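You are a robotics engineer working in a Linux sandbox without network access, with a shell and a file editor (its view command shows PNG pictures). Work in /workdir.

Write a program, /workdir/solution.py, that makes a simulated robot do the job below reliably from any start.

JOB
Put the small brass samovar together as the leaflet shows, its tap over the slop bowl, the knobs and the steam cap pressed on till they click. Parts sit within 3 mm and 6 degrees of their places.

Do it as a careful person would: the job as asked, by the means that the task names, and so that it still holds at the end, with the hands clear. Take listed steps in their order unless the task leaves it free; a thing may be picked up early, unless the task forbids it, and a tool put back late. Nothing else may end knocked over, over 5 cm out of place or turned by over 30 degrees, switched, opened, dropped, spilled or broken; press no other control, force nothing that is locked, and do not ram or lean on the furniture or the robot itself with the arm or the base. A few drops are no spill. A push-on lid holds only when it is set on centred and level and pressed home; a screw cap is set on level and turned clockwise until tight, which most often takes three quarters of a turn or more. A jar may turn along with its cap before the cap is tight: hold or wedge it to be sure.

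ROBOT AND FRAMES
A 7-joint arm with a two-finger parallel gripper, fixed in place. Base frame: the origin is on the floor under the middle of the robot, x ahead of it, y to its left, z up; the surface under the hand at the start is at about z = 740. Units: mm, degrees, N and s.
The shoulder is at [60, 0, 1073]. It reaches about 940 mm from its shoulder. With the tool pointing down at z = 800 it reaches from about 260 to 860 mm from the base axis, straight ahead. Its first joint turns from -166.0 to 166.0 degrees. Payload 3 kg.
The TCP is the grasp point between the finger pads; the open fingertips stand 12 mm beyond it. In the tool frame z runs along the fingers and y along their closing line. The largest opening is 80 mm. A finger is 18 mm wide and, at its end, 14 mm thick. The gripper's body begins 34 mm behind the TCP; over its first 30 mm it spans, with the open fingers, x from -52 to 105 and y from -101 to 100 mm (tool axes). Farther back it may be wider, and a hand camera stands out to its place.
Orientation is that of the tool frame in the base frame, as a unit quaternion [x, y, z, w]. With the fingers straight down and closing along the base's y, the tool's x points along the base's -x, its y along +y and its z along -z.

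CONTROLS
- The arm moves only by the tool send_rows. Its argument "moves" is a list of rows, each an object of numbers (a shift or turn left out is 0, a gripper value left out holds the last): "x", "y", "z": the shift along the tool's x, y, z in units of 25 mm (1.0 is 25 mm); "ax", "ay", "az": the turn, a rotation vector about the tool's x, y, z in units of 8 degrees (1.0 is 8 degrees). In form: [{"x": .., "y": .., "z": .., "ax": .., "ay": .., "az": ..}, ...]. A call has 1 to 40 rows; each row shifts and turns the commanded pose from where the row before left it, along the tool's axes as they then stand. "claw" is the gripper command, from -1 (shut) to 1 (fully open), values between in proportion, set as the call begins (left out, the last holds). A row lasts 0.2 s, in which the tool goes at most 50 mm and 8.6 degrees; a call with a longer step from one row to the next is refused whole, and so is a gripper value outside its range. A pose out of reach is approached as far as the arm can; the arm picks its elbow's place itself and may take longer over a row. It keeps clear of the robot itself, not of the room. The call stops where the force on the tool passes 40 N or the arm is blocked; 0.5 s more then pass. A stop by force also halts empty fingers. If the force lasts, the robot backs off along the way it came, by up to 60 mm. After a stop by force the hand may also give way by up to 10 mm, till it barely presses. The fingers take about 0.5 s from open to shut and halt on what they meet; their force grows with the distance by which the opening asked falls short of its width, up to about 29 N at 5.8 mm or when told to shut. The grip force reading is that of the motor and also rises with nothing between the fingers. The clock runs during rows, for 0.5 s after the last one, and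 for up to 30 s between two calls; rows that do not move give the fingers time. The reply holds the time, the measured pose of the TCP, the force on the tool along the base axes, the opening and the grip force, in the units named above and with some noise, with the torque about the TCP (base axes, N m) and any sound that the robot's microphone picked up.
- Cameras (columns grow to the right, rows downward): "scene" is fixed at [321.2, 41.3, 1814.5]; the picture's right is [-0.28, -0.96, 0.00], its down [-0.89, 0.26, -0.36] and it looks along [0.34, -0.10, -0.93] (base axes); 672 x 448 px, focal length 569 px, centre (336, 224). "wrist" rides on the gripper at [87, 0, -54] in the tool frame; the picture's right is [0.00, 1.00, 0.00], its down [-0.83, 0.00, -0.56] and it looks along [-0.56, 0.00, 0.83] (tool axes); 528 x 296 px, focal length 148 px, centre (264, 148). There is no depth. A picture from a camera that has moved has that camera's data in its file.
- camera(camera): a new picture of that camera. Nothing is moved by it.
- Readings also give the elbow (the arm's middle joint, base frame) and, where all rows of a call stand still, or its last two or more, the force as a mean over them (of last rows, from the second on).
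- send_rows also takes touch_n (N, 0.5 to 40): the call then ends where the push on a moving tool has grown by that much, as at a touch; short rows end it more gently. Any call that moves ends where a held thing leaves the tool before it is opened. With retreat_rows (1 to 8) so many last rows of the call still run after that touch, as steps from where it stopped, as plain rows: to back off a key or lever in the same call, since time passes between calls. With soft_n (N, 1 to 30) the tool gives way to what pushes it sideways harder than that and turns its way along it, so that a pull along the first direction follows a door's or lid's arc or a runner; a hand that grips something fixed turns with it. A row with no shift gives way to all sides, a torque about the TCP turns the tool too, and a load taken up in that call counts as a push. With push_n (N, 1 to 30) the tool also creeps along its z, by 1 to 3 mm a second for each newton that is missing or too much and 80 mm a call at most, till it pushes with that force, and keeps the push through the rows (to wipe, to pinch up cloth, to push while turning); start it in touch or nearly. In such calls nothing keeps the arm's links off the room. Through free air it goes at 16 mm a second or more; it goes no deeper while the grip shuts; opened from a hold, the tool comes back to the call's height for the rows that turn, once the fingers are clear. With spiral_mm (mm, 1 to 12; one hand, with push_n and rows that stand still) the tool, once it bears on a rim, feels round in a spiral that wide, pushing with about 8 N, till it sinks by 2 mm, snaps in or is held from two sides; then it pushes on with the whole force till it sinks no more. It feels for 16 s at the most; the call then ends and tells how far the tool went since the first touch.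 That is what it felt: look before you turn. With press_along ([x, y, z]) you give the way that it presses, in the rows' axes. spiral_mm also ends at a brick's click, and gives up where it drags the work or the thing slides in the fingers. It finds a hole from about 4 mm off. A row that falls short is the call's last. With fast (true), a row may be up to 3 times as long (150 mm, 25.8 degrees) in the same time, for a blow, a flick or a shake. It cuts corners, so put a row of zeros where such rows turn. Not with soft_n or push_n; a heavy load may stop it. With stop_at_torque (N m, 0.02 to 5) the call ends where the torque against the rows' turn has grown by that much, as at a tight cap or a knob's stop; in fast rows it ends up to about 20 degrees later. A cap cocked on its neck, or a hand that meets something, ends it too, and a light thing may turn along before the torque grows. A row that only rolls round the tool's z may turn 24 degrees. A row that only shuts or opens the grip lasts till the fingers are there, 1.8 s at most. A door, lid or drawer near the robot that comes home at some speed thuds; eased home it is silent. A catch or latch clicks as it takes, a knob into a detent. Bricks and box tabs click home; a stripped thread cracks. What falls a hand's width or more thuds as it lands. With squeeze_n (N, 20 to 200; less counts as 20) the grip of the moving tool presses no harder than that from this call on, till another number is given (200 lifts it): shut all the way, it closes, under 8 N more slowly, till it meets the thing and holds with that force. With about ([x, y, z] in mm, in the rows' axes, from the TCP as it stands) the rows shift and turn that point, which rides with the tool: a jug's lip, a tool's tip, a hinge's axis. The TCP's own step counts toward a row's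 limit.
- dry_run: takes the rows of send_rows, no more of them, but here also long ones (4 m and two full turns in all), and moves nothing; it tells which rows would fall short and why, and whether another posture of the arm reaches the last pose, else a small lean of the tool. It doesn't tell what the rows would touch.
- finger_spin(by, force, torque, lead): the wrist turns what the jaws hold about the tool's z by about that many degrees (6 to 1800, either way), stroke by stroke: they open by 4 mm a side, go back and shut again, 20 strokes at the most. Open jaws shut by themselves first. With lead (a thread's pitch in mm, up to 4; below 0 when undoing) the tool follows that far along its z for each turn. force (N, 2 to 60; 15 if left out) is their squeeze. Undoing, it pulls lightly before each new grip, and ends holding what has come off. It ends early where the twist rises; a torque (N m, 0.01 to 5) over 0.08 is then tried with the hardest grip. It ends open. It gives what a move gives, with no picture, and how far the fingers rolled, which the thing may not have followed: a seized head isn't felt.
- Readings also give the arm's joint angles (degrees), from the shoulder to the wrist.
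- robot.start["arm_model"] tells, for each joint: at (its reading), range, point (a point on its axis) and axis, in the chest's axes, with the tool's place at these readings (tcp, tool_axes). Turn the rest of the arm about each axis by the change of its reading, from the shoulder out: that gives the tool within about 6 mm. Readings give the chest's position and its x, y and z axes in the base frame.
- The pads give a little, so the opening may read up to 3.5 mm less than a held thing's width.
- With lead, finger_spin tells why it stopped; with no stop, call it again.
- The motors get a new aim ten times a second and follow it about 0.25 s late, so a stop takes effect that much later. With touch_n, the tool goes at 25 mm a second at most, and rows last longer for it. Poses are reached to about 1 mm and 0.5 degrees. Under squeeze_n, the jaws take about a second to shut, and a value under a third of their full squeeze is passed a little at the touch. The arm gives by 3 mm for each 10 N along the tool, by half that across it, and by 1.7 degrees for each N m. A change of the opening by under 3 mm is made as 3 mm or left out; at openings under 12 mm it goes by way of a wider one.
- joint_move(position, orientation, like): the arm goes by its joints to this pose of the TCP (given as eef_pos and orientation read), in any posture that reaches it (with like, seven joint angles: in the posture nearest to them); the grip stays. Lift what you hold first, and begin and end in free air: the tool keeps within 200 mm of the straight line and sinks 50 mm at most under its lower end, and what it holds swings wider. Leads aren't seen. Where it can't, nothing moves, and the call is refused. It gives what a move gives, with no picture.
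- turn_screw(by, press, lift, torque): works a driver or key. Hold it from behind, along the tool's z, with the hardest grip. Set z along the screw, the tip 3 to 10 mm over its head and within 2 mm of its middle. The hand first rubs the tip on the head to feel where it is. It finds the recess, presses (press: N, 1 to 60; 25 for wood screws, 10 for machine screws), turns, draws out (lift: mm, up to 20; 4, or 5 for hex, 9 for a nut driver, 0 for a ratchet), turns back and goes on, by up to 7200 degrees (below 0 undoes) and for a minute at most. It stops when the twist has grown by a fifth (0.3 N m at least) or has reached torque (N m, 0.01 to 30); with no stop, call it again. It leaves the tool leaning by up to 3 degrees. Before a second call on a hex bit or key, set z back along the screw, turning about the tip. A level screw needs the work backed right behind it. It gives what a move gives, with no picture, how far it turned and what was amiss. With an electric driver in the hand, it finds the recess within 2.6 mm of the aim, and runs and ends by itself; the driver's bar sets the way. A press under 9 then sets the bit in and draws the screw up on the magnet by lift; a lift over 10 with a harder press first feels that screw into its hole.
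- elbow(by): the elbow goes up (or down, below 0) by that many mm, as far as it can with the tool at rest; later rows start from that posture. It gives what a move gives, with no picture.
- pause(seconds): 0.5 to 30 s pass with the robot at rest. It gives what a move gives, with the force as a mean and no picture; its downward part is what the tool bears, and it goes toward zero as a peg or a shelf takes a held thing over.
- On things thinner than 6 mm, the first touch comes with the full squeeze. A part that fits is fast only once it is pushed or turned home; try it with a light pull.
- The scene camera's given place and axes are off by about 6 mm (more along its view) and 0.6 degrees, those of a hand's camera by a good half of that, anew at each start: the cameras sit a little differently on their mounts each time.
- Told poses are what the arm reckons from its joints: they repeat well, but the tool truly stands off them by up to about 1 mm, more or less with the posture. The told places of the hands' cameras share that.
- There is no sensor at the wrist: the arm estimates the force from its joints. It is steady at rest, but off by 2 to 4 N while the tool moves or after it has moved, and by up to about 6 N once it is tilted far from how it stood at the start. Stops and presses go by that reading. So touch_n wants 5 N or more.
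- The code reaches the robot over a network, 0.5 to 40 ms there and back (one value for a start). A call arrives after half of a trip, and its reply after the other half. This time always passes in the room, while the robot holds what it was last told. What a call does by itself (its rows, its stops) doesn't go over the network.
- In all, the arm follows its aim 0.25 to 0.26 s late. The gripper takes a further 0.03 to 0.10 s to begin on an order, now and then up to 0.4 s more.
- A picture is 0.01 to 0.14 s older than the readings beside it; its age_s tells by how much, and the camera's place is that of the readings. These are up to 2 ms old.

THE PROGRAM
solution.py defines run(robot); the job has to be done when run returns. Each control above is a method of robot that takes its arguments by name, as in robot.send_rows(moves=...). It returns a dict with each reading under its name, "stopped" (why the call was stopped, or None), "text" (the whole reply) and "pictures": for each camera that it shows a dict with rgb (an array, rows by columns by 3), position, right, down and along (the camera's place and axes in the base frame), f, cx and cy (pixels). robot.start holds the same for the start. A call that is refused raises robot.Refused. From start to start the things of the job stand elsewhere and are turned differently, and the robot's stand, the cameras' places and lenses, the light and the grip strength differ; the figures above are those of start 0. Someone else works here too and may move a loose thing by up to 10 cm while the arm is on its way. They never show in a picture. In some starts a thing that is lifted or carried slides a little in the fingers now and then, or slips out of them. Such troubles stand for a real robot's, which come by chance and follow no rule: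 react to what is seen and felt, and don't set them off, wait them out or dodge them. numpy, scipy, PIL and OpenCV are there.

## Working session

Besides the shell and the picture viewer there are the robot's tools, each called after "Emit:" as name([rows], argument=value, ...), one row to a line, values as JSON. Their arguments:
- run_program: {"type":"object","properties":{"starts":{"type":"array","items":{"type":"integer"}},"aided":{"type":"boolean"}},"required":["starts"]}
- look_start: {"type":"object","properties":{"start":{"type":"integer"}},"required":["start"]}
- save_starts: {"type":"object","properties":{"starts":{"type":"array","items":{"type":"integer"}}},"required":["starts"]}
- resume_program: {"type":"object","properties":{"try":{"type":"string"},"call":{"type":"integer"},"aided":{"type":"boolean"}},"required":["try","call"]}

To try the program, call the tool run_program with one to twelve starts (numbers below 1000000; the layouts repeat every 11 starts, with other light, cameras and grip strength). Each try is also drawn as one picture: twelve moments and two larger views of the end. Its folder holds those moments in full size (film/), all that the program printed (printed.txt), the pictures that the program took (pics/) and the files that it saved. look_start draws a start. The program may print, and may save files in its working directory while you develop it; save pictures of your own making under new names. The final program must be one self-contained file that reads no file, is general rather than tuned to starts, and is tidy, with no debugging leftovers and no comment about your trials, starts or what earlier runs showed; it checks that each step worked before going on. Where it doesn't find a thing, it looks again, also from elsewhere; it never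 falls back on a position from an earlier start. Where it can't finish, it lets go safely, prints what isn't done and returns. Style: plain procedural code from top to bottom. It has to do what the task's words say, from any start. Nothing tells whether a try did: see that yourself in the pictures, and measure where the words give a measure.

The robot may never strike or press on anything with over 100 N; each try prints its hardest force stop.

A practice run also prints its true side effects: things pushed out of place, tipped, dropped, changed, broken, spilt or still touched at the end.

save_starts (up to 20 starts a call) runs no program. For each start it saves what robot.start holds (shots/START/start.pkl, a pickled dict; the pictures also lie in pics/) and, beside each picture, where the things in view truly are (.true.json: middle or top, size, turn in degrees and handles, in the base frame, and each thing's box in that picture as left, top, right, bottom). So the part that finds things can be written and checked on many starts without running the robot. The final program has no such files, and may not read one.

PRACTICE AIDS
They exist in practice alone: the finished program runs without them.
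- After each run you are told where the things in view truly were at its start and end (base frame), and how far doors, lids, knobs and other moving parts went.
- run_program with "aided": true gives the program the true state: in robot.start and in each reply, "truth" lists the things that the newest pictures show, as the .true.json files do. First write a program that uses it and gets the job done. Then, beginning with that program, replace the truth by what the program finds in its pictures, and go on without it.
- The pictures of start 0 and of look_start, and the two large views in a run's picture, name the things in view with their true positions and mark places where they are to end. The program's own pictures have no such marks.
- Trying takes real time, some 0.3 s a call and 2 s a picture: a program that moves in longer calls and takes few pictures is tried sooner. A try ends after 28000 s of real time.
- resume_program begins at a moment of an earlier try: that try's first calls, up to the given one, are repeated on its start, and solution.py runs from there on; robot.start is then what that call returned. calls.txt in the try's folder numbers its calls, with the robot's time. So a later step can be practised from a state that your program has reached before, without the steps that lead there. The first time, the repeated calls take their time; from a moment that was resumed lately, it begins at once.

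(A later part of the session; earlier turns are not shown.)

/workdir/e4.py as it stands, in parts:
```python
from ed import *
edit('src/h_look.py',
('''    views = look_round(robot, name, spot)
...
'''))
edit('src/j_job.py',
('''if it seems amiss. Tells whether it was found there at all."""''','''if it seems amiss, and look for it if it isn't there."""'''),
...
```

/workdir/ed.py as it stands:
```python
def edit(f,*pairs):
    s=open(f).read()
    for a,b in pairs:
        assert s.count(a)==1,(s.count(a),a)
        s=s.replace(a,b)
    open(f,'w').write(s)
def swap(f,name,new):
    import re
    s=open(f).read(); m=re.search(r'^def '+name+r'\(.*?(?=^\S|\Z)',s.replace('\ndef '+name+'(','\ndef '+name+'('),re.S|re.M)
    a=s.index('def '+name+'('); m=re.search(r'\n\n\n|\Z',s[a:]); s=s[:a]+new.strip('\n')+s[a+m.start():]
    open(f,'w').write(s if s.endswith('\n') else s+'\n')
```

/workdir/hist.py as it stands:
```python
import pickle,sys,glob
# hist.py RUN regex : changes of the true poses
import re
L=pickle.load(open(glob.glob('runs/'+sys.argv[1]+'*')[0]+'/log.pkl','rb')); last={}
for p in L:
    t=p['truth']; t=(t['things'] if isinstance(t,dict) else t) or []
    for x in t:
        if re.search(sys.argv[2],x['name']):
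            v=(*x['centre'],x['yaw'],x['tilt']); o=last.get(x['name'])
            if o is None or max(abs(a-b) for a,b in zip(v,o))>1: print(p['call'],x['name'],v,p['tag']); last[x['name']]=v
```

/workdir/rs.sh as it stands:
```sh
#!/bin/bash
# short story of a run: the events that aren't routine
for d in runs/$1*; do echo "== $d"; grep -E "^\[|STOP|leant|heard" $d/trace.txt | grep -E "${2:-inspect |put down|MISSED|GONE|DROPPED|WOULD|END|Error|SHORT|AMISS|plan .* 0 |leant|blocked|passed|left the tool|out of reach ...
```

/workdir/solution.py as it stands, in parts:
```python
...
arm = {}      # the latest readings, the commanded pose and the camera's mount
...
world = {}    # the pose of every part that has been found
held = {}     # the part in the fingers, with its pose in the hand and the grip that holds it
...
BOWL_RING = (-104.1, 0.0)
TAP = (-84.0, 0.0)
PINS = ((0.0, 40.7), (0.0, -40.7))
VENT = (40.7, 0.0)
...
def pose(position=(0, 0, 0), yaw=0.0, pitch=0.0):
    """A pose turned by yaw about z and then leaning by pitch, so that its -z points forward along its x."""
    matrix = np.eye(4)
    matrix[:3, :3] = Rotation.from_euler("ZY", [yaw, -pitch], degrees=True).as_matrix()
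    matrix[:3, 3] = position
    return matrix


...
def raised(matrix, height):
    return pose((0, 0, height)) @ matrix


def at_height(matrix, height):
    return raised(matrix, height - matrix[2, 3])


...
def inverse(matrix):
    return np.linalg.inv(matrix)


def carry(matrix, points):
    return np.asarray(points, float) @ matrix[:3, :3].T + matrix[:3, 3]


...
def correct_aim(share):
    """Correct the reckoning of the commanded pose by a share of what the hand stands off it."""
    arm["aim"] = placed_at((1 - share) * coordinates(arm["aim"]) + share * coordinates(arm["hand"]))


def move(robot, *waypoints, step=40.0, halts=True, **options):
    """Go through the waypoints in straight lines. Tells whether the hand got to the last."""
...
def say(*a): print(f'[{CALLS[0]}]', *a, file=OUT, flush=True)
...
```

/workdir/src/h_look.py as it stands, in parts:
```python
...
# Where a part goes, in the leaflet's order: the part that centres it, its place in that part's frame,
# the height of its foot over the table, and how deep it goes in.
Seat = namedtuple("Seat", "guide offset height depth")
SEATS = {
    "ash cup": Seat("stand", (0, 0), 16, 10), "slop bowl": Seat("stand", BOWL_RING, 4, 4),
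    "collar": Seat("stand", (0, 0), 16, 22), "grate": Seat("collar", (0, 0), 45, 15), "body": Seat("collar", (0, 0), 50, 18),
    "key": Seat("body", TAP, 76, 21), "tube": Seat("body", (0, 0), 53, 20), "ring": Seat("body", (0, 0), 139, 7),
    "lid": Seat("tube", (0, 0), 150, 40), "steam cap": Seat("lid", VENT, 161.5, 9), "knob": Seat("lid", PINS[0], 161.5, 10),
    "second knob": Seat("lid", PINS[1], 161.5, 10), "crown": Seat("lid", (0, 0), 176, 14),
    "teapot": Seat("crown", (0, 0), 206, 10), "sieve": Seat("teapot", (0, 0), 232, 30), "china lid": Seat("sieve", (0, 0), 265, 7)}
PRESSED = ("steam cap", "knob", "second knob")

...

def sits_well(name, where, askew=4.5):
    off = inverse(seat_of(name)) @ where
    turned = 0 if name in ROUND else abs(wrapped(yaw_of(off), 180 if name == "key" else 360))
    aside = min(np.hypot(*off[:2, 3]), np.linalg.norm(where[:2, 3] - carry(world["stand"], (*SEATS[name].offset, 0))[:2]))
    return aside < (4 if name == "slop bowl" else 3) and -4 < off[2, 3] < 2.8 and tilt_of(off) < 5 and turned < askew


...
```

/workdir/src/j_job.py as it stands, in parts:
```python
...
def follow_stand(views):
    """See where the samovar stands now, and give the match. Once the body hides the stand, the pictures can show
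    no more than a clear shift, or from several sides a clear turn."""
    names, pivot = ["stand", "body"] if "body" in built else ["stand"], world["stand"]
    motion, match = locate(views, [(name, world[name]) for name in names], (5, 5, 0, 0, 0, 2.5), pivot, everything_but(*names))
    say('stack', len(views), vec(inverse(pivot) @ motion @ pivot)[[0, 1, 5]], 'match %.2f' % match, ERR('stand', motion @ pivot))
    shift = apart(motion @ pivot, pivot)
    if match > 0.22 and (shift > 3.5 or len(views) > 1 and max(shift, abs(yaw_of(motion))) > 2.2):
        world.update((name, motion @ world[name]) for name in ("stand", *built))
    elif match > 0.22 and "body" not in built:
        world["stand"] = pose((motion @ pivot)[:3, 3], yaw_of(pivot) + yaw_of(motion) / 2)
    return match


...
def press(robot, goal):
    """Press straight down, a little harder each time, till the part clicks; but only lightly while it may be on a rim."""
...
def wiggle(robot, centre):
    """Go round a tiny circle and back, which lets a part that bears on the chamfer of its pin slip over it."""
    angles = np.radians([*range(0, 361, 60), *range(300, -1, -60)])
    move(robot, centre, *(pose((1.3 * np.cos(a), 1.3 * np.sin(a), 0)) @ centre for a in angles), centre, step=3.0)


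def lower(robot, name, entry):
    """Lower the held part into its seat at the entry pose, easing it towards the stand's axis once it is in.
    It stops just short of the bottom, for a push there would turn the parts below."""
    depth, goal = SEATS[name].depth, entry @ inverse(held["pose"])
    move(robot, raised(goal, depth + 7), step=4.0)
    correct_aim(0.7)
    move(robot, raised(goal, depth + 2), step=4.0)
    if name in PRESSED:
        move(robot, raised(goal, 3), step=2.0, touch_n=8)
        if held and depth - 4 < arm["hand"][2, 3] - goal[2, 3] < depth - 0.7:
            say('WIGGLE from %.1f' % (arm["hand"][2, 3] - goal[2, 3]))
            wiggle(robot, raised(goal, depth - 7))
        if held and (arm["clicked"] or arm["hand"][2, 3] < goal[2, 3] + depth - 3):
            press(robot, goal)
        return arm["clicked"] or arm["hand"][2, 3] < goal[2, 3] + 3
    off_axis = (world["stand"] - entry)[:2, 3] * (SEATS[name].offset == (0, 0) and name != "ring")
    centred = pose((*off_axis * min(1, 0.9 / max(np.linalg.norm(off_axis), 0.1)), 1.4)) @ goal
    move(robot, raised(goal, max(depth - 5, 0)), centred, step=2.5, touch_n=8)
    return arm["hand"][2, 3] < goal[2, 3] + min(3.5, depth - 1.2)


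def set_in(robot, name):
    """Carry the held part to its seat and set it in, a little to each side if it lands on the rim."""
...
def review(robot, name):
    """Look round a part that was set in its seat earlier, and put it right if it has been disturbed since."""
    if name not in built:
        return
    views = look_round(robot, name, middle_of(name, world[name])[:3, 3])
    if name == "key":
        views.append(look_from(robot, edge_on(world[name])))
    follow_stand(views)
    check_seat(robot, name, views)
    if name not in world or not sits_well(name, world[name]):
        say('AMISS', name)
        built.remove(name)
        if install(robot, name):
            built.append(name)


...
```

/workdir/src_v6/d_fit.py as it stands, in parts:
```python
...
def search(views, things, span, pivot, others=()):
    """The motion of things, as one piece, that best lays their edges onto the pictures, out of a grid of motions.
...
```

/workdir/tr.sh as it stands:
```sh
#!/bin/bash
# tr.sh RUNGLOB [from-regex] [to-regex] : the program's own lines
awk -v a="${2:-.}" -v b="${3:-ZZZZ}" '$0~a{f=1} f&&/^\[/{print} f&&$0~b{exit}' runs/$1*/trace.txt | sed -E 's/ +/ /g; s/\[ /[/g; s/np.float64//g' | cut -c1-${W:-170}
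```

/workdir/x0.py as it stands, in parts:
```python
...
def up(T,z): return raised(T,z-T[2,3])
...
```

```bash
cd /workdir && cat > st1.py <<'EOF'
import re,glob,sys,numpy as np
np.set_printoptions(precision=2,suppress=True,linewidth=200)
S={};G={};PL={}
for d in sorted(sum((glob.glob('runs/'+g+'*') for g in sys.argv[1:]),[])):
    name=None
    for l in open(d+'/trace.txt'):
        if not l.startswith('['): continue
        m=re.match(r'\[\d+\] held ([a-z ]+?) \[',l)
        if m: name=m.group(1)
        e=re.search(r'err \[([^]]*)\]',l)
        if not e: continue
        v=np.array(e.group(1).split(),float)[:2]
        if ' stack 1' in l: S.setdefault(name,{})[d]=v
        if '] guide' in l: G.setdefault(name,{})[d]=v
        if '] placed' in l: PL.setdefault(name,{})[d]=v
for n in S:
    s=np.array(list(S[n].values())); ds=[d for d in G.get(n,{}) if d in S[n]]
    txt='%-12s stack %s sd %s'%(n,s.mean(0),s.std(0))
    if ds:
        g=np.array([G[n][d] for d in ds]); r=np.array([G[n][d]-S[n][d] for d in ds]); txt+=' guide %s sd %s  g-s %s sd %s'%(g.mean(0),g.std(0),r.mean(0),r.std(0))
    print(txt)
ds=list(S['body'])
for ns in (['ash cup','slop bowl','collar','grate'],['collar','grate'],['ash cup','slop bowl','collar','grate','body']):
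    v=np.array([np.mean([S[n][d] for n in ns],0) for d in ds]); print(ns,v.mean(0),v.std(0))
EOF
python3 st1.py 035 036 038
```

```text
ash cup      stack [-0.11  0.19] sd [0.58 0.58]
slop bowl    stack [ 0.   -0.01] sd [0.7  0.64]
collar       stack [-0.13  0.1 ] sd [0.55 0.64]
grate        stack [-0.03  0.06] sd [0.54 0.66] guide [-0.17  0.05] sd [0.57 0.57]  g-s [-0.14 -0.01] sd [0.37 0.39]
body         stack [-0.48 -0.09] sd [0.65 0.64] guide [-0.63 -0.3 ] sd [2.09 1.4 ]  g-s [-0.15 -0.21] sd [2.24 1.12]
key          stack [-0.58  0.06] sd [0.59 0.67] guide [-0.66  0.15] sd [0.84 0.49]  g-s [-0.08  0.09] sd [0.72 0.44]
tube         stack [-0.25 -0.06] sd [0.59 0.68] guide [-0.3   0.23] sd [0.57 0.55]  g-s [-0.05  0.29] sd [0.83 0.44]
ring         stack [-0.42 -0.12] sd [0.88 0.81] guide [-0.32  0.14] sd [0.55 0.83]  g-s [0.1  0.25] sd [0.69 0.49]
lid          stack [-0.4  -0.01] sd [0.84 0.74] guide [-0.12 -0.27] sd [1.51 0.9 ]  g-s [ 0.28 -0.26] sd [1.38 1.11]
steam cap    stack [-0.44 -0.19] sd [0.71 0.7 ] guide [-0.41  0.25] sd [0.42 0.64]  g-s [0.02 0.44] sd [0.65 0.7 ]
knob         stack [-0.15 -0.29] sd [0.9  0.97] guide [0.02 0.13] sd [0.65 0.78]  g-s [0.17 0.42] sd [0.97 0.83]
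second knob  stack [-0.02  0.2 ] sd [0.88 0.88] guide [0.04 0.5 ] sd [0.49 0.85]  g-s [0.05 0.3 ] sd [0.82 0.74]
crown        stack [-0.97 -0.  ] sd [1.03 0.75] guide [-0.07  0.34] sd [0.44 0.57]  g-s [0.9  0.34] sd [1.02 0.66]
teapot       stack [-0.61  0.37] sd [1.04 0.93] guide [0.14 0.09] sd [0.56 0.74]  g-s [ 0.75 -0.28] sd [0.96 1.  ]
sieve        stack [-1.15 -0.05] sd [1.06 0.77] guide [-0.64 -0.48] sd [0.62 0.78]  g-s [ 0.51 -0.42] sd [1.01 0.93]
china lid    stack [-1.01 -0.08] sd [1.14 0.82] guide [-0.22  0.28] sd [0.6  0.56]  g-s [0.79 0.36] sd [1.27 0.72]
['ash cup', 'slop bowl', 'collar', 'grate'] [-0.05  0.09] [0.56 0.62]
['collar', 'grate'] [-0.07  0.09] [0.52 0.65]
['ash cup', 'slop bowl', 'collar', 'grate', 'body'] [-0.13  0.06] [0.55 0.61]
```

```bash
cd /workdir && python3 hist.py 038_start49 'brass lid|rim ring' | cut -c1-120; W=130 ./tr.sh 038_start49 'plan lid' 'plan crown' | grep -E 'lid|WIGGLE|pressed' | cut -c1-120; grep -hE '\] lid ' runs/038*/trace.txt | awk '{print $NF}' | python3 -c "
import sys,numpy as np
v=np.array([float(x) for x in sys.stdin]); print('lid yaw est err',v.mean(),v.std(),np.abs(v).max(),len(v))"
```

```text
3 rim ring (825.0, -171.0, 748.0, -104.0, 0) assemble/survey
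3 brass lid (856.0, -335.0, 753.0, -98.0, 0) assemble/survey
161 rim ring (728.0, 4.0, 908.0, -166.0, 0) assemble/install/put_in_place/set_in
168 rim ring (728.0, 4.0, 887.0, -166.0, 0) assemble/install/put_in_place
181 brass lid (729.0, 4.0, 957.0, -93.0, 0) assemble/install/put_in_place/set_in
188 brass lid (729.0, 3.0, 903.0, -93.0, 0) assemble/install/put_in_place
246 brass lid (728.0, 2.0, 903.0, -96.0, 0) assemble/install/pick_up
[168] plan lid 17 [('5.87', '[856. -336.8 769.8] yaw -25 tilt 28', 0, 48)]
[170] fit lid match 0.55 loose 0.56 [0.2 -0.1 -0.2 -0.1 0. 0.1]
[170] sight lid [856.1 -335.4 740. ] yaw -7 tilt 0 match 0.55 shape 0.95 err [0.1 -0.4 0. ] 1.2
[172] fit lid match 0.50 loose 0.52 [0.1 -0.1 -0.2 -0. 0.2 -0.8]
[172] sight lid [856.2 -335.4 740. ] yaw -8 tilt 0 match 0.50 shape 0.95 err [0.2 -0.4 0. ] 0.4
[176] gripped lid 47.9 match 0.25 [0.1 -0.2 0.8 -0.1 -0.2 0.1] err [-0.5 0.5 0. ] 0.3
[181] held lid [0.7 -0.8] match 0.32 [0.6 -0.8 0.3] 0.32
[188] fit lid match 0.35 loose 0.43 [-0.5 -0.2 -0.6 -0.3 1.3 0.3]
[188] lid -0.4 match 0.37 err [-0.6 0.4 0. ] -0.2
[188] placed lid [0.3 -0.2 0. 0. 0. -0.7] match 0.35 err [-0.6 0.4 0. ] -0.2
[202] guide lid [-0.2 -0.3 0.1] match 0.34 err [-0.8 0.1 0. ] -0.1
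[202] lid -0.1 match 0.34 err [-0.8 0.1 0. ] -0.2
[205] WIGGLE from 5.1
[213] pressed True 17.8 [1.6 0.2 -0.7]
[230] guide lid [-0.2 0.2 0.1] match 0.39 err [0. 0.3 -0. ] 0.9
[230] lid -2.6 match 0.40 err [0. 0.3 -0. ] -1.7
[233] WIGGLE from 8.5
[240] pressed True 15.6 [1.1 0.8 -0.6]
[255] guide lid [-0.1 -0.5 0.2] match 0.42 err [-0.1 0.8 -0. ] 0.4
[255] lid 0.1 match 0.44 err [-0.1 0.8 -0. ] 0.5
[264] pressed True 17.3 [0.8 -0.2 -0.5]
[284] fit lid match 0.40 loose 0.42 [0. 0. -0.2 0.3 -0.5 0.1]
[284] lid -0.0 match 0.39 err [-0.6 0.5 -0. ] 0.4
[284] review lid [-0.6 -1.2 -0. 0. 0. -3.1] match 0.40 err [-0.6 0.5 -0. ] 0.4
lid yaw est err -0.236 0.5936643271524181 2.5 75
```

```bash
cd /workdir && cp -r src src_v7 && grep -hE '\] review lid ' runs/03[568]*/trace.txt | sed -E 's/.*review lid \[//; s/\].*//' | awk '{printf "%s ", $NF} END{print ""}'; python3 - <<'EOF'
from ed import *
edit('src/h_look.py',
('''# the height of its foot over the table, and how deep it goes in.
Seat = namedtuple("Seat", "guide offset height depth")
SEATS = {
    "ash cup": Seat("stand", (0, 0), 16, 10), "slop bowl": Seat("stand", BOWL_RING, 4, 4),
    "collar": Seat("stand", (0, 0), 16, 22), "grate": Seat("collar", (0, 0), 45, 15), "body": Seat("collar", (0, 0), 50, 18),
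    "key": Seat("body", TAP, 76, 21), "tube": Seat("body", (0, 0), 53, 20), "ring": Seat("body", (0, 0), 139, 7),
    "lid": Seat("tube", (0, 0), 150, 40), "steam cap": Seat("lid", VENT, 161.5, 9), "knob": Seat("lid", PINS[0], 161.5, 10),
    "second knob": Seat("lid", PINS[1], 161.5, 10), "crown": Seat("lid", (0, 0), 176, 14),
    "teapot": Seat("crown", (0, 0), 206, 10), "sieve": Seat("teapot", (0, 0), 232, 30), "china lid": Seat("sieve", (0, 0), 265, 7)}
''','''# the height of its foot over the table, how deep it goes in, and how far it may be eased sideways once it is in,
# so that the play in the joints doesn't add up.
Seat = namedtuple("Seat", "guide offset height depth play")
SEATS = {
    "ash cup": Seat("stand", (0, 0), 16, 10, 0.9),
    "slop bowl": Seat("stand", BOWL_RING, 4, 4, 0),
    "collar": Seat("stand", (0, 0), 16, 22, 0.9),
    "grate": Seat("collar", (0, 0), 45, 15, 0.9),
    "body": Seat("collar", (0, 0), 50, 18, 0.9),
    "key": Seat("body", TAP, 76, 21, 0),
    "tube": Seat("body", (0, 0), 53, 20, 1.2),
    "ring": Seat("body", (0, 0), 139, 7, 0),
    "lid": Seat("tube", (0, 0), 150, 40, 0.9),
    "steam cap": Seat("lid", VENT, 161.5, 9, 2),
    "knob": Seat("lid", PINS[0], 161.5, 10, 2),
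    "second knob": Seat("lid", PINS[1], 161.5, 10, 2),
    "crown": Seat("lid", (0, 0), 176, 14, 2),
    "teapot": Seat("crown", (0, 0), 206, 10, 2),
    "sieve": Seat("teapot", (0, 0), 232, 30, 2),
    "china lid": Seat("sieve", (0, 0), 265, 7, 1.5)}
'''),
('''def sits_well(name, where, askew=4.5):''','''def off_place(name, where):
    """How far a pose lies to the side of the place that the stand gives a part."""
    return where[:2, 3] - carry(world["stand"], (*SEATS[name].offset, 0))[:2]


def sits_well(name, where, askew=4.5):'''),
('''np.linalg.norm(where[:2, 3] - carry(world["stand"], (*SEATS[name].offset, 0))[:2]))''','''np.hypot(*off_place(name, where)))'''))
swap('src/j_job.py','lower','''def lower(robot, name, entry):
    """Lower the held part into its seat at the entry pose, and ease it towards its place once it is in.
    A loose fit stops just short of the bottom, for a push there would turn the parts below."""
    depth, goal, off = SEATS[name].depth, entry @ inverse(held["pose"]), off_place(name, entry)
    eased = pose((*-off * min(1, SEATS[name].play / max(np.hypot(*off), 0.1)), 0)) @ goal
    move(robot, raised(goal, depth + 7), step=4.0)
    correct_aim(0.7)
    move(robot, raised(goal, depth + 2), step=4.0)
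    if name not in PRESSED:
        move(robot, raised(goal, max(depth - 5, 0)), raised(eased, 1.4), step=2.5, touch_n=8)
        return arm["hand"][2, 3] < goal[2, 3] + min(3.5, depth - 1.2)
    move(robot, raised(goal, 3), step=2.0, touch_n=8)
    if held and depth - 4 < arm["hand"][2, 3] - goal[2, 3] < depth - 0.7:
        say('WIGGLE from %.1f' % (arm["hand"][2, 3] - goal[2, 3]))
        wiggle(robot, raised(goal, depth - 7))
    if held and (arm["clicked"] or arm["hand"][2, 3] < goal[2, 3] + depth - 3):
        press(robot, goal)
    if held and arm["clicked"]:
        move(robot, at_height(eased, arm["aim"][2, 3]), step=0.7)
        say('eased', off, (arm["hand"] - eased)[:3, 3], arm["push"])
    return arm["clicked"] or arm["hand"][2, 3] < goal[2, 3] + 3
''')
edit('src/j_job.py',('''    elif match > 0.22 and "body" not in built:''','''    elif match > 0.22 and "grate" not in built:'''),
('''    if name not in world or not sits_well(name, world[name]):''','''    if name not in world or not sits_well(name, world[name], 3.0 if name == "lid" else 4.5):'''))
EOF
./mk.sh; python3 -c "import ast;ast.parse(open('solution.py').read())"
```

```text
4.7 0.9 3.4 -2.5 1.7 0.7 1.4 -5. 0.9 -3.2 1.6 -0.2 -0.7 -0.4 0.4 0.6 0.1 0.7 -0.4 1.2 -1.6 1.3 -3.1 1.3 0.4 -0.1 -0.7 1.7 
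```

Emit:
run_program(starts=[55,56,57,58,59,60,61,62,63,64,65], aided=true)

```text
start 55: the program ran to its end; ended at 994 s after 523 calls; force stops 0; side effects: none; picture: runs/039_start55/film.png
truly, at the start (base frame, mm): samovar stand middle [755.0, 3.0, 753.0], turned -100.0 degrees; slop bowl middle [536.0, 48.0, 753.0], turned -57.0 degrees; ash cup middle [545.0, 226.0, 751.0], turned -72.0 degrees; draught collar middle [677.0, 236.0, 762.0], turned -79.0 degrees; fire grate middle [575.0, 394.0, 751.0], turned -100.0 degrees; samovar body middle [835.0, 233.0, 788.0], turned -100.0 degrees; fire tube middle [698.0, 311.0, 808.0], turned -92.0 degrees; tap key middle [549.0, -100.0, 772.0], turned -86.0 degrees; rim ring middle [858.0, -186.0, 748.0], turned -90.0 degrees; brass lid middle [838.0, -334.0, 753.0], turned -65.0 degrees; samovar crown middle [737.0, -151.0, 760.0], turned -89.0 degrees; flowered teapot middle [688.0, -262.0, 768.0], turned -85.0 degrees; leaf sieve middle [717.0, -369.0, 760.0], turned -85.0 degrees; china lid middle [557.0, -360.0, 754.0], turned -92.0 degrees; lid knob middle [648.0, -145.0, 751.0], turned -59.0 degrees; lid knob middle [470.0, -188.0, 751.0], turned -96.0 degrees
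truly, at the end (base frame, mm): samovar stand middle [755.0, 3.0, 753.0], turned -100.0 degrees; slop bowl middle [688.0, 15.0, 757.0], turned -52.0 degrees; draught collar middle [790.0, -3.0, 778.0], turned -135.0 degrees; samovar body middle [765.0, 1.0, 838.0], turned -100.0 degrees; tap key middle [708.0, 11.0, 842.0], turned -101.0 degrees; rim ring middle [790.0, -3.0, 887.0], turned -116.0 degrees; brass lid middle [791.0, -3.0, 903.0], turned -101.0 degrees; samovar crown middle [790.0, -3.0, 936.0], turned 65.0 degrees; flowered teapot middle [791.0, -3.0, 974.0], turned -100.0 degrees; leaf sieve middle [791.0, -3.0, 992.0], turned -50.0 degrees; china lid middle [791.0, -3.0, 1019.0], turned -57.0 degrees; lid knob middle [783.0, -44.0, 912.0], turned 51.0 degrees; lid knob middle [798.0, 37.0, 912.0], turned -29.0 degrees; key block middle [549.0, -100.0, 753.0], turned -86.0 degrees

start 56: the program ran to its end; ended at 739 s after 393 calls; force stops 0; side effects: none; picture: runs/039_start56/film.png
truly, at the start (base frame, mm): samovar stand middle [792.0, 18.0, 753.0], turned -85.0 degrees; slop bowl middle [617.0, 101.0, 753.0], turned -71.0 degrees; ash cup middle [498.0, 184.0, 751.0], turned -65.0 degrees; draught collar middle [481.0, 264.0, 762.0], turned -114.0 degrees; fire grate middle [609.0, 349.0, 751.0], turned -123.0 degrees; samovar body middle [793.0, 219.0, 788.0], turned -87.0 degrees; fire tube middle [733.0, 405.0, 808.0], turned -71.0 degrees; tap key middle [505.0, -29.0, 772.0], turned -117.0 degrees; rim ring middle [838.0, -194.0, 748.0], turned -81.0 degrees; brass lid middle [845.0, -346.0, 753.0], turned -89.0 degrees; samovar crown middle [611.0, -96.0, 760.0], turned -69.0 degrees; flowered teapot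 middle [679.0, -257.0, 768.0], turned -104.0 degrees; leaf sieve middle [730.0, -368.0, 760.0], turned -87.0 degrees; china lid middle [496.0, -366.0, 754.0], turned -59.0 degrees; lid knob middle [495.0, -136.0, 751.0], turned -74.0 degrees; lid knob middle [601.0, -225.0, 751.0], turned -73.0 degrees
truly, at the end (base frame, mm): samovar stand middle [792.0, 18.0, 753.0], turned -85.0 degrees; slop bowl middle [725.0, 12.0, 757.0], turned -81.0 degrees; draught collar middle [829.0, 21.0, 778.0], turned -139.0 degrees; samovar body middle [802.0, 19.0, 838.0], turned -85.0 degrees; tap key middle [744.0, 14.0, 842.0], turned -87.0 degrees; rim ring middle [828.0, 21.0, 887.0], turned -63.0 degrees; brass lid middle [828.0, 22.0, 903.0], turned -85.0 degrees; samovar crown middle [828.0, 21.0, 936.0], turned -48.0 degrees; flowered teapot middle [829.0, 21.0, 974.0], turned -85.0 degrees; leaf sieve middle [828.0, 21.0, 992.0], turned -52.0 degrees; china lid middle [828.0, 21.0, 1019.0], turned -9.0 degrees; lid knob middle [825.0, 62.0, 912.0], turned 22.0 degrees; lid knob middle [832.0, -19.0, 912.0], turned -128.0 degrees; key block middle [505.0, -29.0, 753.0], turned -117.0 degrees

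start 57: the program ran to its end; ended at 511 s after 275 calls; force stops 0; side effects: sv tube on the floor; picture: runs/039_start57/film.png
truly, at the start (base frame, mm): samovar stand middle [771.0, -14.0, 753.0], turned -92.0 degrees; slop bowl middle [531.0, 26.0, 753.0], turned -62.0 degrees; ash cup middle [503.0, 168.0, 751.0], turned -87.0 degrees; draught collar middle [536.0, 309.0, 762.0], turned -99.0 degrees; fire grate middle [499.0, 399.0, 751.0], turned -126.0 degrees; samovar body middle [738.0, 225.0, 788.0], turned -87.0 degrees; fire tube middle [898.0, 268.0, 808.0], turned -101.0 degrees; tap key middle [591.0, -123.0, 772.0], turned -81.0 degrees; rim ring middle [831.0, -190.0, 748.0], turned -82.0 degrees; brass lid middle [802.0, -343.0, 753.0], turned -80.0 degrees; samovar crown middle [698.0, -146.0, 760.0], turned -89.0 degrees; flowered teapot middle [656.0, -285.0, 768.0], turned -91.0 degrees; leaf sieve middle [683.0, -389.0, 760.0], turned -81.0 degrees; china lid middle [497.0, -283.0, 754.0], turned -67.0 degrees; lid knob middle [497.0, -100.0, 751.0], turned -126.0 degrees; lid knob middle [534.0, -222.0, 751.0], turned -94.0 degrees
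truly, at the end (base frame, mm): samovar stand middle [771.0, -14.0, 753.0], turned -92.0 degrees; slop bowl middle [703.0, -11.0, 757.0], turned -64.0 degrees; draught collar middle [807.0, -15.0, 778.0], turned -131.0 degrees; fire grate middle [807.0, -15.0, 797.0], turned -173.0 degrees; samovar body middle [781.0, -14.0, 838.0], turned -92.0 degrees; tap key middle [723.0, -12.0, 842.0], turned -91.0 degrees; rim ring middle [831.0, -190.0, 748.0], turned -82.0 degrees; brass lid middle [802.0, -343.0, 753.0], turned -80.0 degrees; samovar crown middle [698.0, -146.0, 760.0], turned -89.0 degrees; flowered teapot middle [656.0, -285.0, 768.0], turned -91.0 degrees; leaf sieve middle [683.0, -389.0, 760.0], turned -81.0 degrees; china lid middle [497.0, -283.0, 754.0], turned -67.0 degrees; lid knob middle [497.0, -100.0, 751.0], turned -126.0 degrees; lid knob middle [534.0, -222.0, 751.0], turned -94.0 degrees; steam cap middle [574.0, -351.0, 749.0], turned -95.0 degrees; key block middle [591.0, -123.0, 753.0], turned -81.0 degrees
Not done: tube, ring, lid, steam cap, knob, second knob, crown, teapot, sieve, china lid

start 58: the program ran to its end; ended at 701 s after 337 calls; force stops 4, the hardest at 87 N; side effects: none; picture: runs/039_start58/film.png
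truly, at the start (base frame, mm): samovar stand middle [751.0, 9.0, 753.0], turned -87.0 degrees; slop bowl middle [570.0, 50.0, 753.0], turned -83.0 degrees; ash cup middle [670.0, 196.0, 751.0], turned -93.0 degrees; draught collar middle [511.0, 278.0, 762.0], turned -102.0 degrees; fire grate middle [641.0, 348.0, 751.0], turned -67.0 degrees; samovar body middle [817.0, 228.0, 788.0], turned -98.0 degrees; fire tube middle [697.0, 420.0, 808.0], turned -101.0 degrees; tap key middle [568.0, -79.0, 772.0], turned -112.0 degrees; rim ring middle [845.0, -158.0, 748.0], turned -100.0 degrees; brass lid middle [839.0, -352.0, 753.0], turned -105.0 degrees; samovar crown middle [705.0, -131.0, 760.0], turned -88.0 degrees; flowered teapot middle [698.0, -272.0, 768.0], turned -100.0 degrees; leaf sieve middle [703.0, -416.0, 760.0], turned -119.0 degrees; china lid middle [475.0, -342.0, 754.0], turned -63.0 degrees; lid knob middle [554.0, -140.0, 751.0], turned -95.0 degrees; lid knob middle [573.0, -287.0, 751.0], turned -75.0 degrees
truly, at the end (base frame, mm): samovar stand middle [751.0, 9.0, 753.0], turned -87.0 degrees; slop bowl middle [683.0, 5.0, 757.0], turned -81.0 degrees; draught collar middle [788.0, 11.0, 778.0], turned -129.0 degrees; fire grate middle [788.0, 10.0, 797.0], turned -109.0 degrees; samovar body middle [763.0, 10.0, 838.0], turned -87.0 degrees; fire tube middle [697.0, 420.0, 808.0], turned -101.0 degrees; tap key middle [568.0, -80.0, 772.0], turned -109.0 degrees; rim ring middle [845.0, -158.0, 748.0], turned -100.0 degrees; brass lid middle [839.0, -352.0, 753.0], turned -105.0 degrees; samovar crown middle [705.0, -131.0, 760.0], turned -88.0 degrees; flowered teapot middle [698.0, -272.0, 768.0], turned -100.0 degrees; leaf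 sieve middle [703.0, -416.0, 760.0], turned -119.0 degrees; china lid middle [475.0, -342.0, 754.0], turned -63.0 degrees; lid knob middle [554.0, -140.0, 751.0], turned -95.0 degrees; lid knob middle [573.0, -287.0, 751.0], turned -75.0 degrees; steam cap middle [647.0, -176.0, 749.0], turned -77.0 degrees
Not done: key, tube, ring, lid, steam cap, knob, second knob, crown, teapot, sieve, china lid

start 59: the program ran to its end; ended at 704 s after 390 calls; force stops 0; side effects: none; picture: runs/039_start59/film.png
truly, at the start (base frame, mm): samovar stand middle [713.0, 12.0, 753.0], turned -90.0 degrees; slop bowl middle [534.0, 46.0, 753.0], turned -121.0 degrees; ash cup middle [550.0, 252.0, 751.0], turned -117.0 degrees; draught collar middle [465.0, 250.0, 762.0], turned -129.0 degrees; fire grate middle [574.0, 439.0, 751.0], turned -67.0 degrees; samovar body middle [753.0, 223.0, 788.0], turned -85.0 degrees; fire tube middle [844.0, 364.0, 808.0], turned -93.0 degrees; tap key middle [534.0, -87.0, 772.0], turned -118.0 degrees; rim ring middle [840.0, -166.0, 748.0], turned -87.0 degrees; brass lid middle [834.0, -345.0, 753.0], turned -88.0 degrees; samovar crown middle [630.0, -126.0, 760.0], turned -60.0 degrees; flowered teapot middle [705.0, -257.0, 768.0], turned -87.0 degrees; leaf sieve middle [674.0, -432.0, 760.0], turned -105.0 degrees; china lid middle [533.0, -387.0, 754.0], turned -84.0 degrees; lid knob middle [628.0, -224.0, 751.0], turned -82.0 degrees; lid knob middle [484.0, -168.0, 751.0], turned -109.0 degrees
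truly, at the end (base frame, mm): samovar stand middle [713.0, 12.0, 753.0], turned -90.0 degrees; slop bowl middle [646.0, 12.0, 757.0], turned -121.0 degrees; draught collar middle [749.0, 12.0, 778.0], turned -159.0 degrees; samovar body middle [724.0, 12.0, 838.0], turned -91.0 degrees; tap key middle [666.0, 13.0, 842.0], turned -92.0 degrees; rim ring middle [750.0, 13.0, 887.0], turned -147.0 degrees; brass lid middle [749.0, 13.0, 903.0], turned -90.0 degrees; samovar crown middle [750.0, 12.0, 936.0], turned -45.0 degrees; flowered teapot middle [749.0, 12.0, 974.0], turned -90.0 degrees; leaf sieve middle [750.0, 13.0, 992.0], turned -75.0 degrees; china lid middle [750.0, 12.0, 1019.0], turned -39.0 degrees; lid knob middle [750.0, -28.0, 912.0], turned -142.0 degrees; lid knob middle [749.0, 54.0, 912.0], turned -4.0 degrees; key block middle [534.0, -87.0, 753.0], turned -118.0 degrees

start 60: the program ran to its end; ended at 716 s after 401 calls; force stops 0; side effects: none; picture: runs/039_start60/film.png
truly, at the start (base frame, mm): samovar stand middle [693.0, 6.0, 753.0], turned -92.0 degrees; slop bowl middle [527.0, 55.0, 753.0], turned -68.0 degrees; ash cup middle [611.0, 184.0, 751.0], turned -119.0 degrees; draught collar middle [486.0, 268.0, 762.0], turned -78.0 degrees; fire grate middle [637.0, 361.0, 751.0], turned -92.0 degrees; samovar body middle [759.0, 207.0, 788.0], turned -110.0 degrees; fire tube middle [750.0, 437.0, 808.0], turned -88.0 degrees; tap key middle [513.0, -41.0, 772.0], turned -84.0 degrees; rim ring middle [825.0, -171.0, 748.0], turned -104.0 degrees; brass lid middle [856.0, -336.0, 753.0], turned -98.0 degrees; samovar crown middle [644.0, -133.0, 760.0], turned -92.0 degrees; flowered teapot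 middle [649.0, -249.0, 768.0], turned -88.0 degrees; leaf sieve middle [709.0, -427.0, 760.0], turned -121.0 degrees; china lid middle [461.0, -360.0, 754.0], turned -64.0 degrees; lid knob middle [543.0, -229.0, 751.0], turned -88.0 degrees; lid knob middle [479.0, -174.0, 751.0], turned -106.0 degrees
truly, at the end (base frame, mm): samovar stand middle [693.0, 6.0, 753.0], turned -92.0 degrees; slop bowl middle [625.0, 8.0, 757.0], turned -101.0 degrees; draught collar middle [730.0, 4.0, 778.0], turned -110.0 degrees; samovar body middle [704.0, 5.0, 838.0], turned -92.0 degrees; tap key middle [645.0, 8.0, 842.0], turned -92.0 degrees; rim ring middle [729.0, 5.0, 887.0], turned -167.0 degrees; brass lid middle [730.0, 5.0, 903.0], turned -94.0 degrees; samovar crown middle [729.0, 4.0, 936.0], turned -140.0 degrees; flowered teapot middle [728.0, 3.0, 974.0], turned -93.0 degrees; leaf sieve middle [729.0, 4.0, 992.0], turned -93.0 degrees; china lid middle [729.0, 4.0, 1019.0], turned -21.0 degrees; lid knob middle [727.0, -36.0, 912.0], turned -151.0 degrees; lid knob middle [733.0, 46.0, 912.0], turned 12.0 degrees; key block middle [513.0, -41.0, 753.0], turned -84.0 degrees

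start 61: the program ran to its end; ended at 752 s after 424 calls; force stops 0; side effects: none; picture: runs/039_start61/film.png
truly, at the start (base frame, mm): samovar stand middle [756.0, -12.0, 753.0], turned -91.0 degrees; slop bowl middle [620.0, 121.0, 753.0], turned -82.0 degrees; ash cup middle [628.0, 247.0, 751.0], turned -94.0 degrees; draught collar middle [489.0, 246.0, 762.0], turned -67.0 degrees; fire grate middle [498.0, 382.0, 751.0], turned -72.0 degrees; samovar body middle [786.0, 225.0, 788.0], turned -80.0 degrees; fire tube middle [831.0, 391.0, 808.0], turned -107.0 degrees; tap key middle [526.0, 17.0, 772.0], turned -114.0 degrees; rim ring middle [805.0, -186.0, 748.0], turned -95.0 degrees; brass lid middle [834.0, -335.0, 753.0], turned -113.0 degrees; samovar crown middle [671.0, -145.0, 760.0], turned -95.0 degrees; flowered teapot middle [657.0, -260.0, 768.0], turned -101.0 degrees; leaf sieve middle [705.0, -403.0, 760.0], turned -69.0 degrees; china lid middle [484.0, -274.0, 754.0], turned -125.0 degrees; lid knob middle [577.0, -126.0, 751.0], turned -67.0 degrees; lid knob middle [573.0, -205.0, 751.0], turned -97.0 degrees
truly, at the end (base frame, mm): samovar stand middle [756.0, -12.0, 753.0], turned -91.0 degrees; slop bowl middle [687.0, -11.0, 757.0], turned -98.0 degrees; draught collar middle [792.0, -13.0, 778.0], turned -98.0 degrees; samovar body middle [765.0, -13.0, 838.0], turned -91.0 degrees; tap key middle [707.0, -12.0, 842.0], turned -91.0 degrees; rim ring middle [791.0, -13.0, 887.0], turned -157.0 degrees; brass lid middle [792.0, -14.0, 903.0], turned -92.0 degrees; samovar crown middle [791.0, -13.0, 936.0], turned -127.0 degrees; flowered teapot middle [791.0, -12.0, 974.0], turned -90.0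 degrees; leaf sieve middle [790.0, -11.0, 992.0], turned -40.0 degrees; china lid middle [790.0, -11.0, 1019.0], turned -95.0 degrees; lid knob middle [790.0, -55.0, 912.0], turned 22.0 degrees; lid knob middle [793.0, 27.0, 912.0], turned -158.0 degrees; key block middle [526.0, 17.0, 753.0], turned -114.0 degrees

start 62: the program ran to its end; ended at 800 s after 447 calls; force stops 0; side effects: none; picture: runs/039_start62/film.png
truly, at the start (base frame, mm): samovar stand middle [745.0, 4.0, 753.0], turned -88.0 degrees; slop bowl middle [542.0, 121.0, 753.0], turned -114.0 degrees; ash cup middle [636.0, 200.0, 751.0], turned -72.0 degrees; draught collar middle [524.0, 323.0, 762.0], turned -69.0 degrees; fire grate middle [569.0, 410.0, 751.0], turned -63.0 degrees; samovar body middle [792.0, 227.0, 788.0], turned -79.0 degrees; fire tube middle [709.0, 390.0, 808.0], turned -65.0 degrees; tap key middle [515.0, -47.0, 772.0], turned -103.0 degrees; rim ring middle [835.0, -212.0, 748.0], turned -78.0 degrees; brass lid middle [836.0, -355.0, 753.0], turned -86.0 degrees; samovar crown middle [628.0, -123.0, 760.0], turned -98.0 degrees; flowered teapot middle [655.0, -256.0, 768.0], turned -94.0 degrees; leaf sieve middle [700.0, -397.0, 760.0], turned -119.0 degrees; china lid middle [522.0, -350.0, 754.0], turned -114.0 degrees; lid knob middle [543.0, -142.0, 751.0], turned -80.0 degrees; lid knob middle [485.0, -150.0, 751.0], turned -98.0 degrees
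truly, at the end (base frame, mm): samovar stand middle [745.0, 4.0, 753.0], turned -88.0 degrees; slop bowl middle [678.0, 2.0, 757.0], turned -127.0 degrees; draught collar middle [782.0, 5.0, 778.0], turned -98.0 degrees; samovar body middle [757.0, 4.0, 838.0], turned -88.0 degrees; tap key middle [698.0, 3.0, 842.0], turned -88.0 degrees; rim ring middle [782.0, 4.0, 887.0], turned -106.0 degrees; brass lid middle [781.0, 5.0, 903.0], turned -88.0 degrees; samovar crown middle [782.0, 5.0, 936.0], turned -78.0 degrees; flowered teapot middle [783.0, 5.0, 974.0], turned -89.0 degrees; leaf sieve middle [782.0, 5.0, 992.0], turned -86.0 degrees; china lid middle [782.0, 5.0, 1019.0], turned -81.0 degrees; lid knob middle [783.0, -36.0, 912.0], turned -153.0 degrees; lid knob middle [780.0, 46.0, 912.0], turned -6.0 degrees; key block middle [515.0, -47.0, 753.0], turned -103.0 degrees

start 63: the program ran to its end; ended at 1070 s after 534 calls; force stops 0; side effects: none; picture: runs/039_start63/film.png
truly, at the start (base frame, mm): samovar stand middle [719.0, 13.0, 753.0], turned -89.0 degrees; slop bowl middle [539.0, 113.0, 753.0], turned -84.0 degrees; ash cup middle [526.0, 233.0, 751.0], turned -70.0 degrees; draught collar middle [606.0, 319.0, 762.0], turned -62.0 degrees; fire grate middle [707.0, 448.0, 751.0], turned -62.0 degrees; samovar body middle [771.0, 222.0, 788.0], turned -109.0 degrees; fire tube middle [696.0, 371.0, 808.0], turned -110.0 degrees; tap key middle [525.0, -20.0, 772.0], turned -94.0 degrees; rim ring middle [842.0, -151.0, 748.0], turned -63.0 degrees; brass lid middle [815.0, -335.0, 753.0], turned -56.0 degrees; samovar crown middle [676.0, -108.0, 760.0], turned -82.0 degrees; flowered teapot middle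 [664.0, -251.0, 768.0], turned -104.0 degrees; leaf sieve middle [658.0, -362.0, 760.0], turned -83.0 degrees; china lid middle [487.0, -298.0, 754.0], turned -96.0 degrees; lid knob middle [575.0, -165.0, 751.0], turned -59.0 degrees; lid knob middle [575.0, -275.0, 751.0], turned -112.0 degrees
truly, at the end (base frame, mm): samovar stand middle [719.0, 13.0, 753.0], turned -89.0 degrees; slop bowl middle [651.0, 12.0, 757.0], turned -99.0 degrees; draught collar middle [754.0, 13.0, 778.0], turned -90.0 degrees; samovar body middle [729.0, 14.0, 838.0], turned -89.0 degrees; fire tube middle [755.0, 14.0, 861.0], turned -138.0 degrees; tap key middle [671.0, 12.0, 842.0], turned -90.0 degrees; rim ring middle [756.0, 14.0, 887.0], turned -122.0 degrees; brass lid middle [756.0, 14.0, 903.0], turned -88.0 degrees; samovar crown middle [676.0, -108.0, 760.0], turned -82.0 degrees; flowered teapot middle [664.0, -251.0, 768.0], turned -104.0 degrees; leaf sieve middle [658.0, -362.0, 760.0], turned -83.0 degrees; china lid middle [487.0, -298.0, 754.0], turned -96.0 degrees; lid knob middle [575.0, -165.0, 751.0], turned -59.0 degrees; lid knob middle [575.0, -275.0, 751.0], turned -112.0 degrees; steam cap middle [497.0, 67.0, 749.0], turned -58.0 degrees; key block middle [525.0, -20.0, 753.0], turned -94.0 degrees
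Not done: steam cap, knob, second knob, crown, teapot, sieve, china lid

start 64: the program ran to its end; ended at 709 s after 397 calls; force stops 0; side effects: none; picture: runs/039_start64/film.png
truly, at the start (base frame, mm): samovar stand middle [740.0, 10.0, 753.0], turned -86.0 degrees; slop bowl middle [543.0, 4.0, 753.0], turned -89.0 degrees; ash cup middle [471.0, 168.0, 751.0], turned -56.0 degrees; draught collar middle [491.0, 296.0, 762.0], turned -84.0 degrees; fire grate middle [630.0, 315.0, 751.0], turned -70.0 degrees; samovar body middle [808.0, 222.0, 788.0], turned -118.0 degrees; fire tube middle [732.0, 431.0, 808.0], turned -122.0 degrees; tap key middle [569.0, -74.0, 772.0], turned -97.0 degrees; rim ring middle [849.0, -149.0, 748.0], turned -99.0 degrees; brass lid middle [798.0, -339.0, 753.0], turned -88.0 degrees; samovar crown middle [697.0, -141.0, 760.0], turned -85.0 degrees; flowered teapot middle [668.0, -259.0, 768.0], turned -95.0 degrees; leaf sieve middle [671.0, -374.0, 760.0], turned -80.0 degrees; china lid middle [557.0, -400.0, 754.0], turned -79.0 degrees; lid knob middle [499.0, -110.0, 751.0], turned -60.0 degrees; lid knob middle [629.0, -147.0, 751.0], turned -88.0 degrees
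truly, at the end (base frame, mm): samovar stand middle [740.0, 10.0, 753.0], turned -86.0 degrees; slop bowl middle [672.0, 6.0, 757.0], turned -56.0 degrees; draught collar middle [776.0, 13.0, 778.0], turned -111.0 degrees; samovar body middle [750.0, 11.0, 838.0], turned -87.0 degrees; tap key middle [692.0, 8.0, 842.0], turned -89.0 degrees; rim ring middle [775.0, 13.0, 887.0], turned -155.0 degrees; brass lid middle [775.0, 14.0, 903.0], turned -88.0 degrees; samovar crown middle [776.0, 13.0, 936.0], turned -96.0 degrees; flowered teapot middle [777.0, 13.0, 974.0], turned -87.0 degrees; leaf sieve middle [776.0, 12.0, 992.0], turned -46.0 degrees; china lid middle [777.0, 13.0, 1019.0], turned -31.0 degrees; lid knob middle [774.0, 55.0, 912.0], turned 34.0 degrees; lid knob middle [777.0, -27.0, 912.0], turned -129.0 degrees; key block middle [569.0, -74.0, 753.0], turned -97.0 degrees

start 65: the program ran to its end; ended at 744 s after 407 calls; force stops 0; side effects: none; picture: runs/039_start65/film.png
truly, at the start (base frame, mm): samovar stand middle [724.0, 15.0, 753.0], turned -90.0 degrees; slop bowl middle [568.0, 62.0, 753.0], turned -100.0 degrees; ash cup middle [631.0, 195.0, 751.0], turned -92.0 degrees; draught collar middle [539.0, 305.0, 762.0], turned -119.0 degrees; fire grate middle [632.0, 406.0, 751.0], turned -88.0 degrees; samovar body middle [776.0, 198.0, 788.0], turned -95.0 degrees; fire tube middle [810.0, 391.0, 808.0], turned -127.0 degrees; tap key middle [527.0, -41.0, 772.0], turned -82.0 degrees; rim ring middle [802.0, -167.0, 748.0], turned -82.0 degrees; brass lid middle [804.0, -375.0, 753.0], turned -80.0 degrees; samovar crown middle [688.0, -118.0, 760.0], turned -92.0 degrees; flowered teapot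 middle [672.0, -247.0, 768.0], turned -88.0 degrees; leaf sieve middle [694.0, -386.0, 760.0], turned -112.0 degrees; china lid middle [580.0, -386.0, 754.0], turned -56.0 degrees; lid knob middle [466.0, -84.0, 751.0], turned -121.0 degrees; lid knob middle [621.0, -147.0, 751.0], turned -63.0 degrees
truly, at the end (base frame, mm): samovar stand middle [724.0, 15.0, 753.0], turned -90.0 degrees; slop bowl middle [656.0, 15.0, 757.0], turned -115.0 degrees; draught collar middle [761.0, 15.0, 778.0], turned -120.0 degrees; samovar body middle [735.0, 15.0, 838.0], turned -90.0 degrees; tap key middle [677.0, 16.0, 842.0], turned -91.0 degrees; rim ring middle [761.0, 15.0, 887.0], turned -113.0 degrees; brass lid middle [760.0, 16.0, 903.0], turned -90.0 degrees; samovar crown middle [760.0, 15.0, 936.0], turned -137.0 degrees; flowered teapot middle [760.0, 16.0, 974.0], turned -90.0 degrees; leaf sieve middle [760.0, 16.0, 992.0], turned -82.0 degrees; china lid middle [761.0, 15.0, 1019.0], turned -26.0 degrees; lid knob middle [760.0, 57.0, 912.0], turned -31.0 degrees; lid knob middle [761.0, -25.0, 912.0], turned -138.0 degrees; key block middle [527.0, -41.0, 753.0], turned -82.0 degrees
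```

```bash
cd /workdir && python3 dev_off.py 039 | tail -13; W=135 ./rs.sh 039_start5[578] 'inspect |put down|MISSED|GONE|DROPPED|WOULD|END|Error|SHORT|AMISS|RESEAT|TILTED|MAKE|blocked|passed|out of reach|plan .* 0 ' | grep -v elbow | head -70
```

```text
slop bowl        mean [-0.   0.1] sd [0.6 0.3] max 1.2 >3: 0 of 8
draught collar   mean [ 0.2 -0.1] sd [0.6 0.3] max 1.0 >3: 0 of 8
samovar body     mean [ 0.2 -0.2] sd [0.8 0.4] max 1.7 >3: 0 of 8
tap key          mean [-0.   0.4] sd [0.7 0.7] max 1.5 >3: 0 of 8
fire tube        mean [-0.4 -0.1] sd [0.6 0.4] max 1.3 >3: 0 of 8
rim ring         mean [-0.2  0. ] sd [0.8 0.6] max 1.5 >3: 0 of 8
brass lid        mean [-0.2  0.4] sd [0.5 0.9] max 1.9 >3: 0 of 8
steam cap        mean [ 0.1 -0.3] sd [0.7 1.2] max 1.7 >3: 0 of 4
lid knob         mean [0.  0.3] sd [1.  0.9] max 2.4 >3: 0 of 16
samovar crown    mean [-0.2 -0.1] sd [0.6 0.3] max 1.3 >3: 0 of 8
flowered teapot  mean [0.1 0. ] sd [1.  0.8] max 2.2 >3: 0 of 8
leaf sieve       mean [-0.2  0.3] sd [0.9 0.8] max 2.8 >3: 0 of 8
china lid        mean [0.  0.1] sd [1.  0.6] max 2.8 >3: 0 of 8
== runs/039_start55
[171] GONE ['lid']
[183] inspect lid at [800.3 -382.5 750.3] 0.76 [799.3 -382.7 740. ] t0 d0 TRUE [799.0, -383.0, 753.0] t0
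[242] DROPPED knob [460. -113.6 764.1] yaw 24 tilt 0
[255] inspect knob at [466.8 -130.3 750.3] 0.73 [466.7 -130. 740. ] t0 d0 TRUE [648.0, -145.0, 751.0] t0
[337] DROPPED crown [737.5 -148.8 835.3] yaw -0 tilt 0
[350] inspect crown at [748.3 -183.4 768.5] 0.74 [737.9 -164.9 763.7] t78 d-62 TRUE [747.0, -183.0, 767.0] t78
[350] plan crown 0 []
[350] plan crown 0 []
[362] inspect crown at [748.7 -183.6 768.5] 0.74 [737.9 -165. 763.7] t78 d-62 TRUE [747.0, -183.0, 767.0] t78
[362] plan crown 0 []
[362] plan crown 0 []
[362] MAKE ROOM teapot for crown
[372] put down teapot ('[440. -240. 800.2] yaw -30 tilt 0', 'tilt 0')
[385] inspect teapot at [441.1 -242.4 768.2] 0.55 [439.4 -240.4 740. ] t0 d0 TRUE [439.0, -241.0, 768.0] t0
[396] put down crown ('[720. -200. 778.6] yaw -120 tilt 64', 'tilt 6')
[411] inspect crown at [719.2 -201.2 764.6] 0.70 [716.5 -203.3 740. ] t0 d0 TRUE [717.0, -204.0, 760.0] t0
[523] END built 16 pictures 150 cpu 137
== runs/039_start57
[23] DROPPED ash cup [808.3 -14.5 779.5] yaw -17 tilt 0
[35] inspect ash cup at [812.5 -14.6 749.4] 0.83 [807.9 -14.2 756. ] t0 d0 TRUE [808.0, -14.0, 767.0] t0
[149] DROPPED tube [899.6 268.9 825. ] yaw 0 tilt 0
[275] END built 6 pictures 99 cpu 84
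== runs/039_start58
[148] inspect key at [851.7 -131.3 767.3] 0.18 [712.2 -59.9 796.2] t169 d-41 TRUE [568.0, -80.0, 772.0] t0
[162] inspect key at [624. -21.6 748.1] 0.38 [691.5 22.1 753.7] t102 d3 TRUE [568.0, -80.0, 772.0] t0
[163] assemble/pick_up/find_again/<genexpr>/search_for/inspect/look_round/look_from/travel send_ t 308.6 [749.9, -21.8, 897.5] F [0.2, 
[167] assemble/pick_up/find_again/<genexpr>/search_for/inspect/look_round/look_from/travel send_ t 316.9 [740.3, 16.5, 897.4] F [-1.0, 
[169] inspect key at [740. -3.4 764.5] 0.42 [745.3 -4.2 740. ] t0 d0 TRUE [568.0, -80.0, 772.0] t0
[187] inspect key at [626.6 -125.1 748.1] 0.48 [568. -81.5 788.6] t175 d127 TRUE [568.0, -80.0, 772.0] t0
[187] plan key 0 []
[194] GONE ['key']
[220] inspect key at [742.2 -1.8 748.1] 0.43 [779. 9.6 755.6] t106 d-132 TRUE [568.0, -80.0, 772.0] t0
[229] inspect key at [854.8 -138.2 748.1] 0.35 [729.8 -39.6 743. ] t23 d-114 TRUE [568.0, -80.0, 772.0] t0
[243] inspect key at [624.8 -19.6 748.1] 0.61 [605.6 -66.7 752.9] t101 d174 TRUE [568.0, -80.0, 772.0] t0
[243] plan key 0 []
[243] plan key 0 []
[265] inspect key at [743.2 -0.7 748.1] 0.41 [764.7 -6.1 753.7] t102 d-151 TRUE [568.0, -80.0, 772.0] t0
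[274] inspect key at [850.5 -131.2 767.3] 0.20 [720.7 -123.3 756.3] t101 d90 TRUE [568.0, -80.0, 772.0] t0
[287] inspect key at [621.8 -24.6 748.1] 0.34 [730.6 -3.3 753.7] t102 d96 TRUE [568.0, -80.0, 772.0] t0
[305] inspect key at [629.5 -119.6 748.1] 0.34 [703.6 -167.6 747.5] t91 d93 TRUE [568.0, -80.0, 772.0] t0
[323] assemble/find_again/<genexpr>/search_for/inspect/look_round/look_from/travel send_ t 662.3 [764.4, -5.5, 897.4] F [-2.0, 1.0, 3.4
[325] assemble/find_again/<genexpr>/search_for/inspect/look_round/look_from/travel send_ t 667.5 [760.8, 27.8, 897.4] F [-2.3, 0.1, 1.7
[329] inspect key at [751. 11.3 748.1] 0.23 [806.5 53.2 740. ] t0 d0 TRUE [568.0, -80.0, 772.0] t0
[336] inspect key at [739.4 44.9 767.3] 0.42 [762. 22.6 755.1] t108 d153 TRUE [568.0, -80.0, 772.0] t0
[336] plan key 0 []
[336] plan key 0 []
[337] END built 5 pictures 126 cpu 130
```

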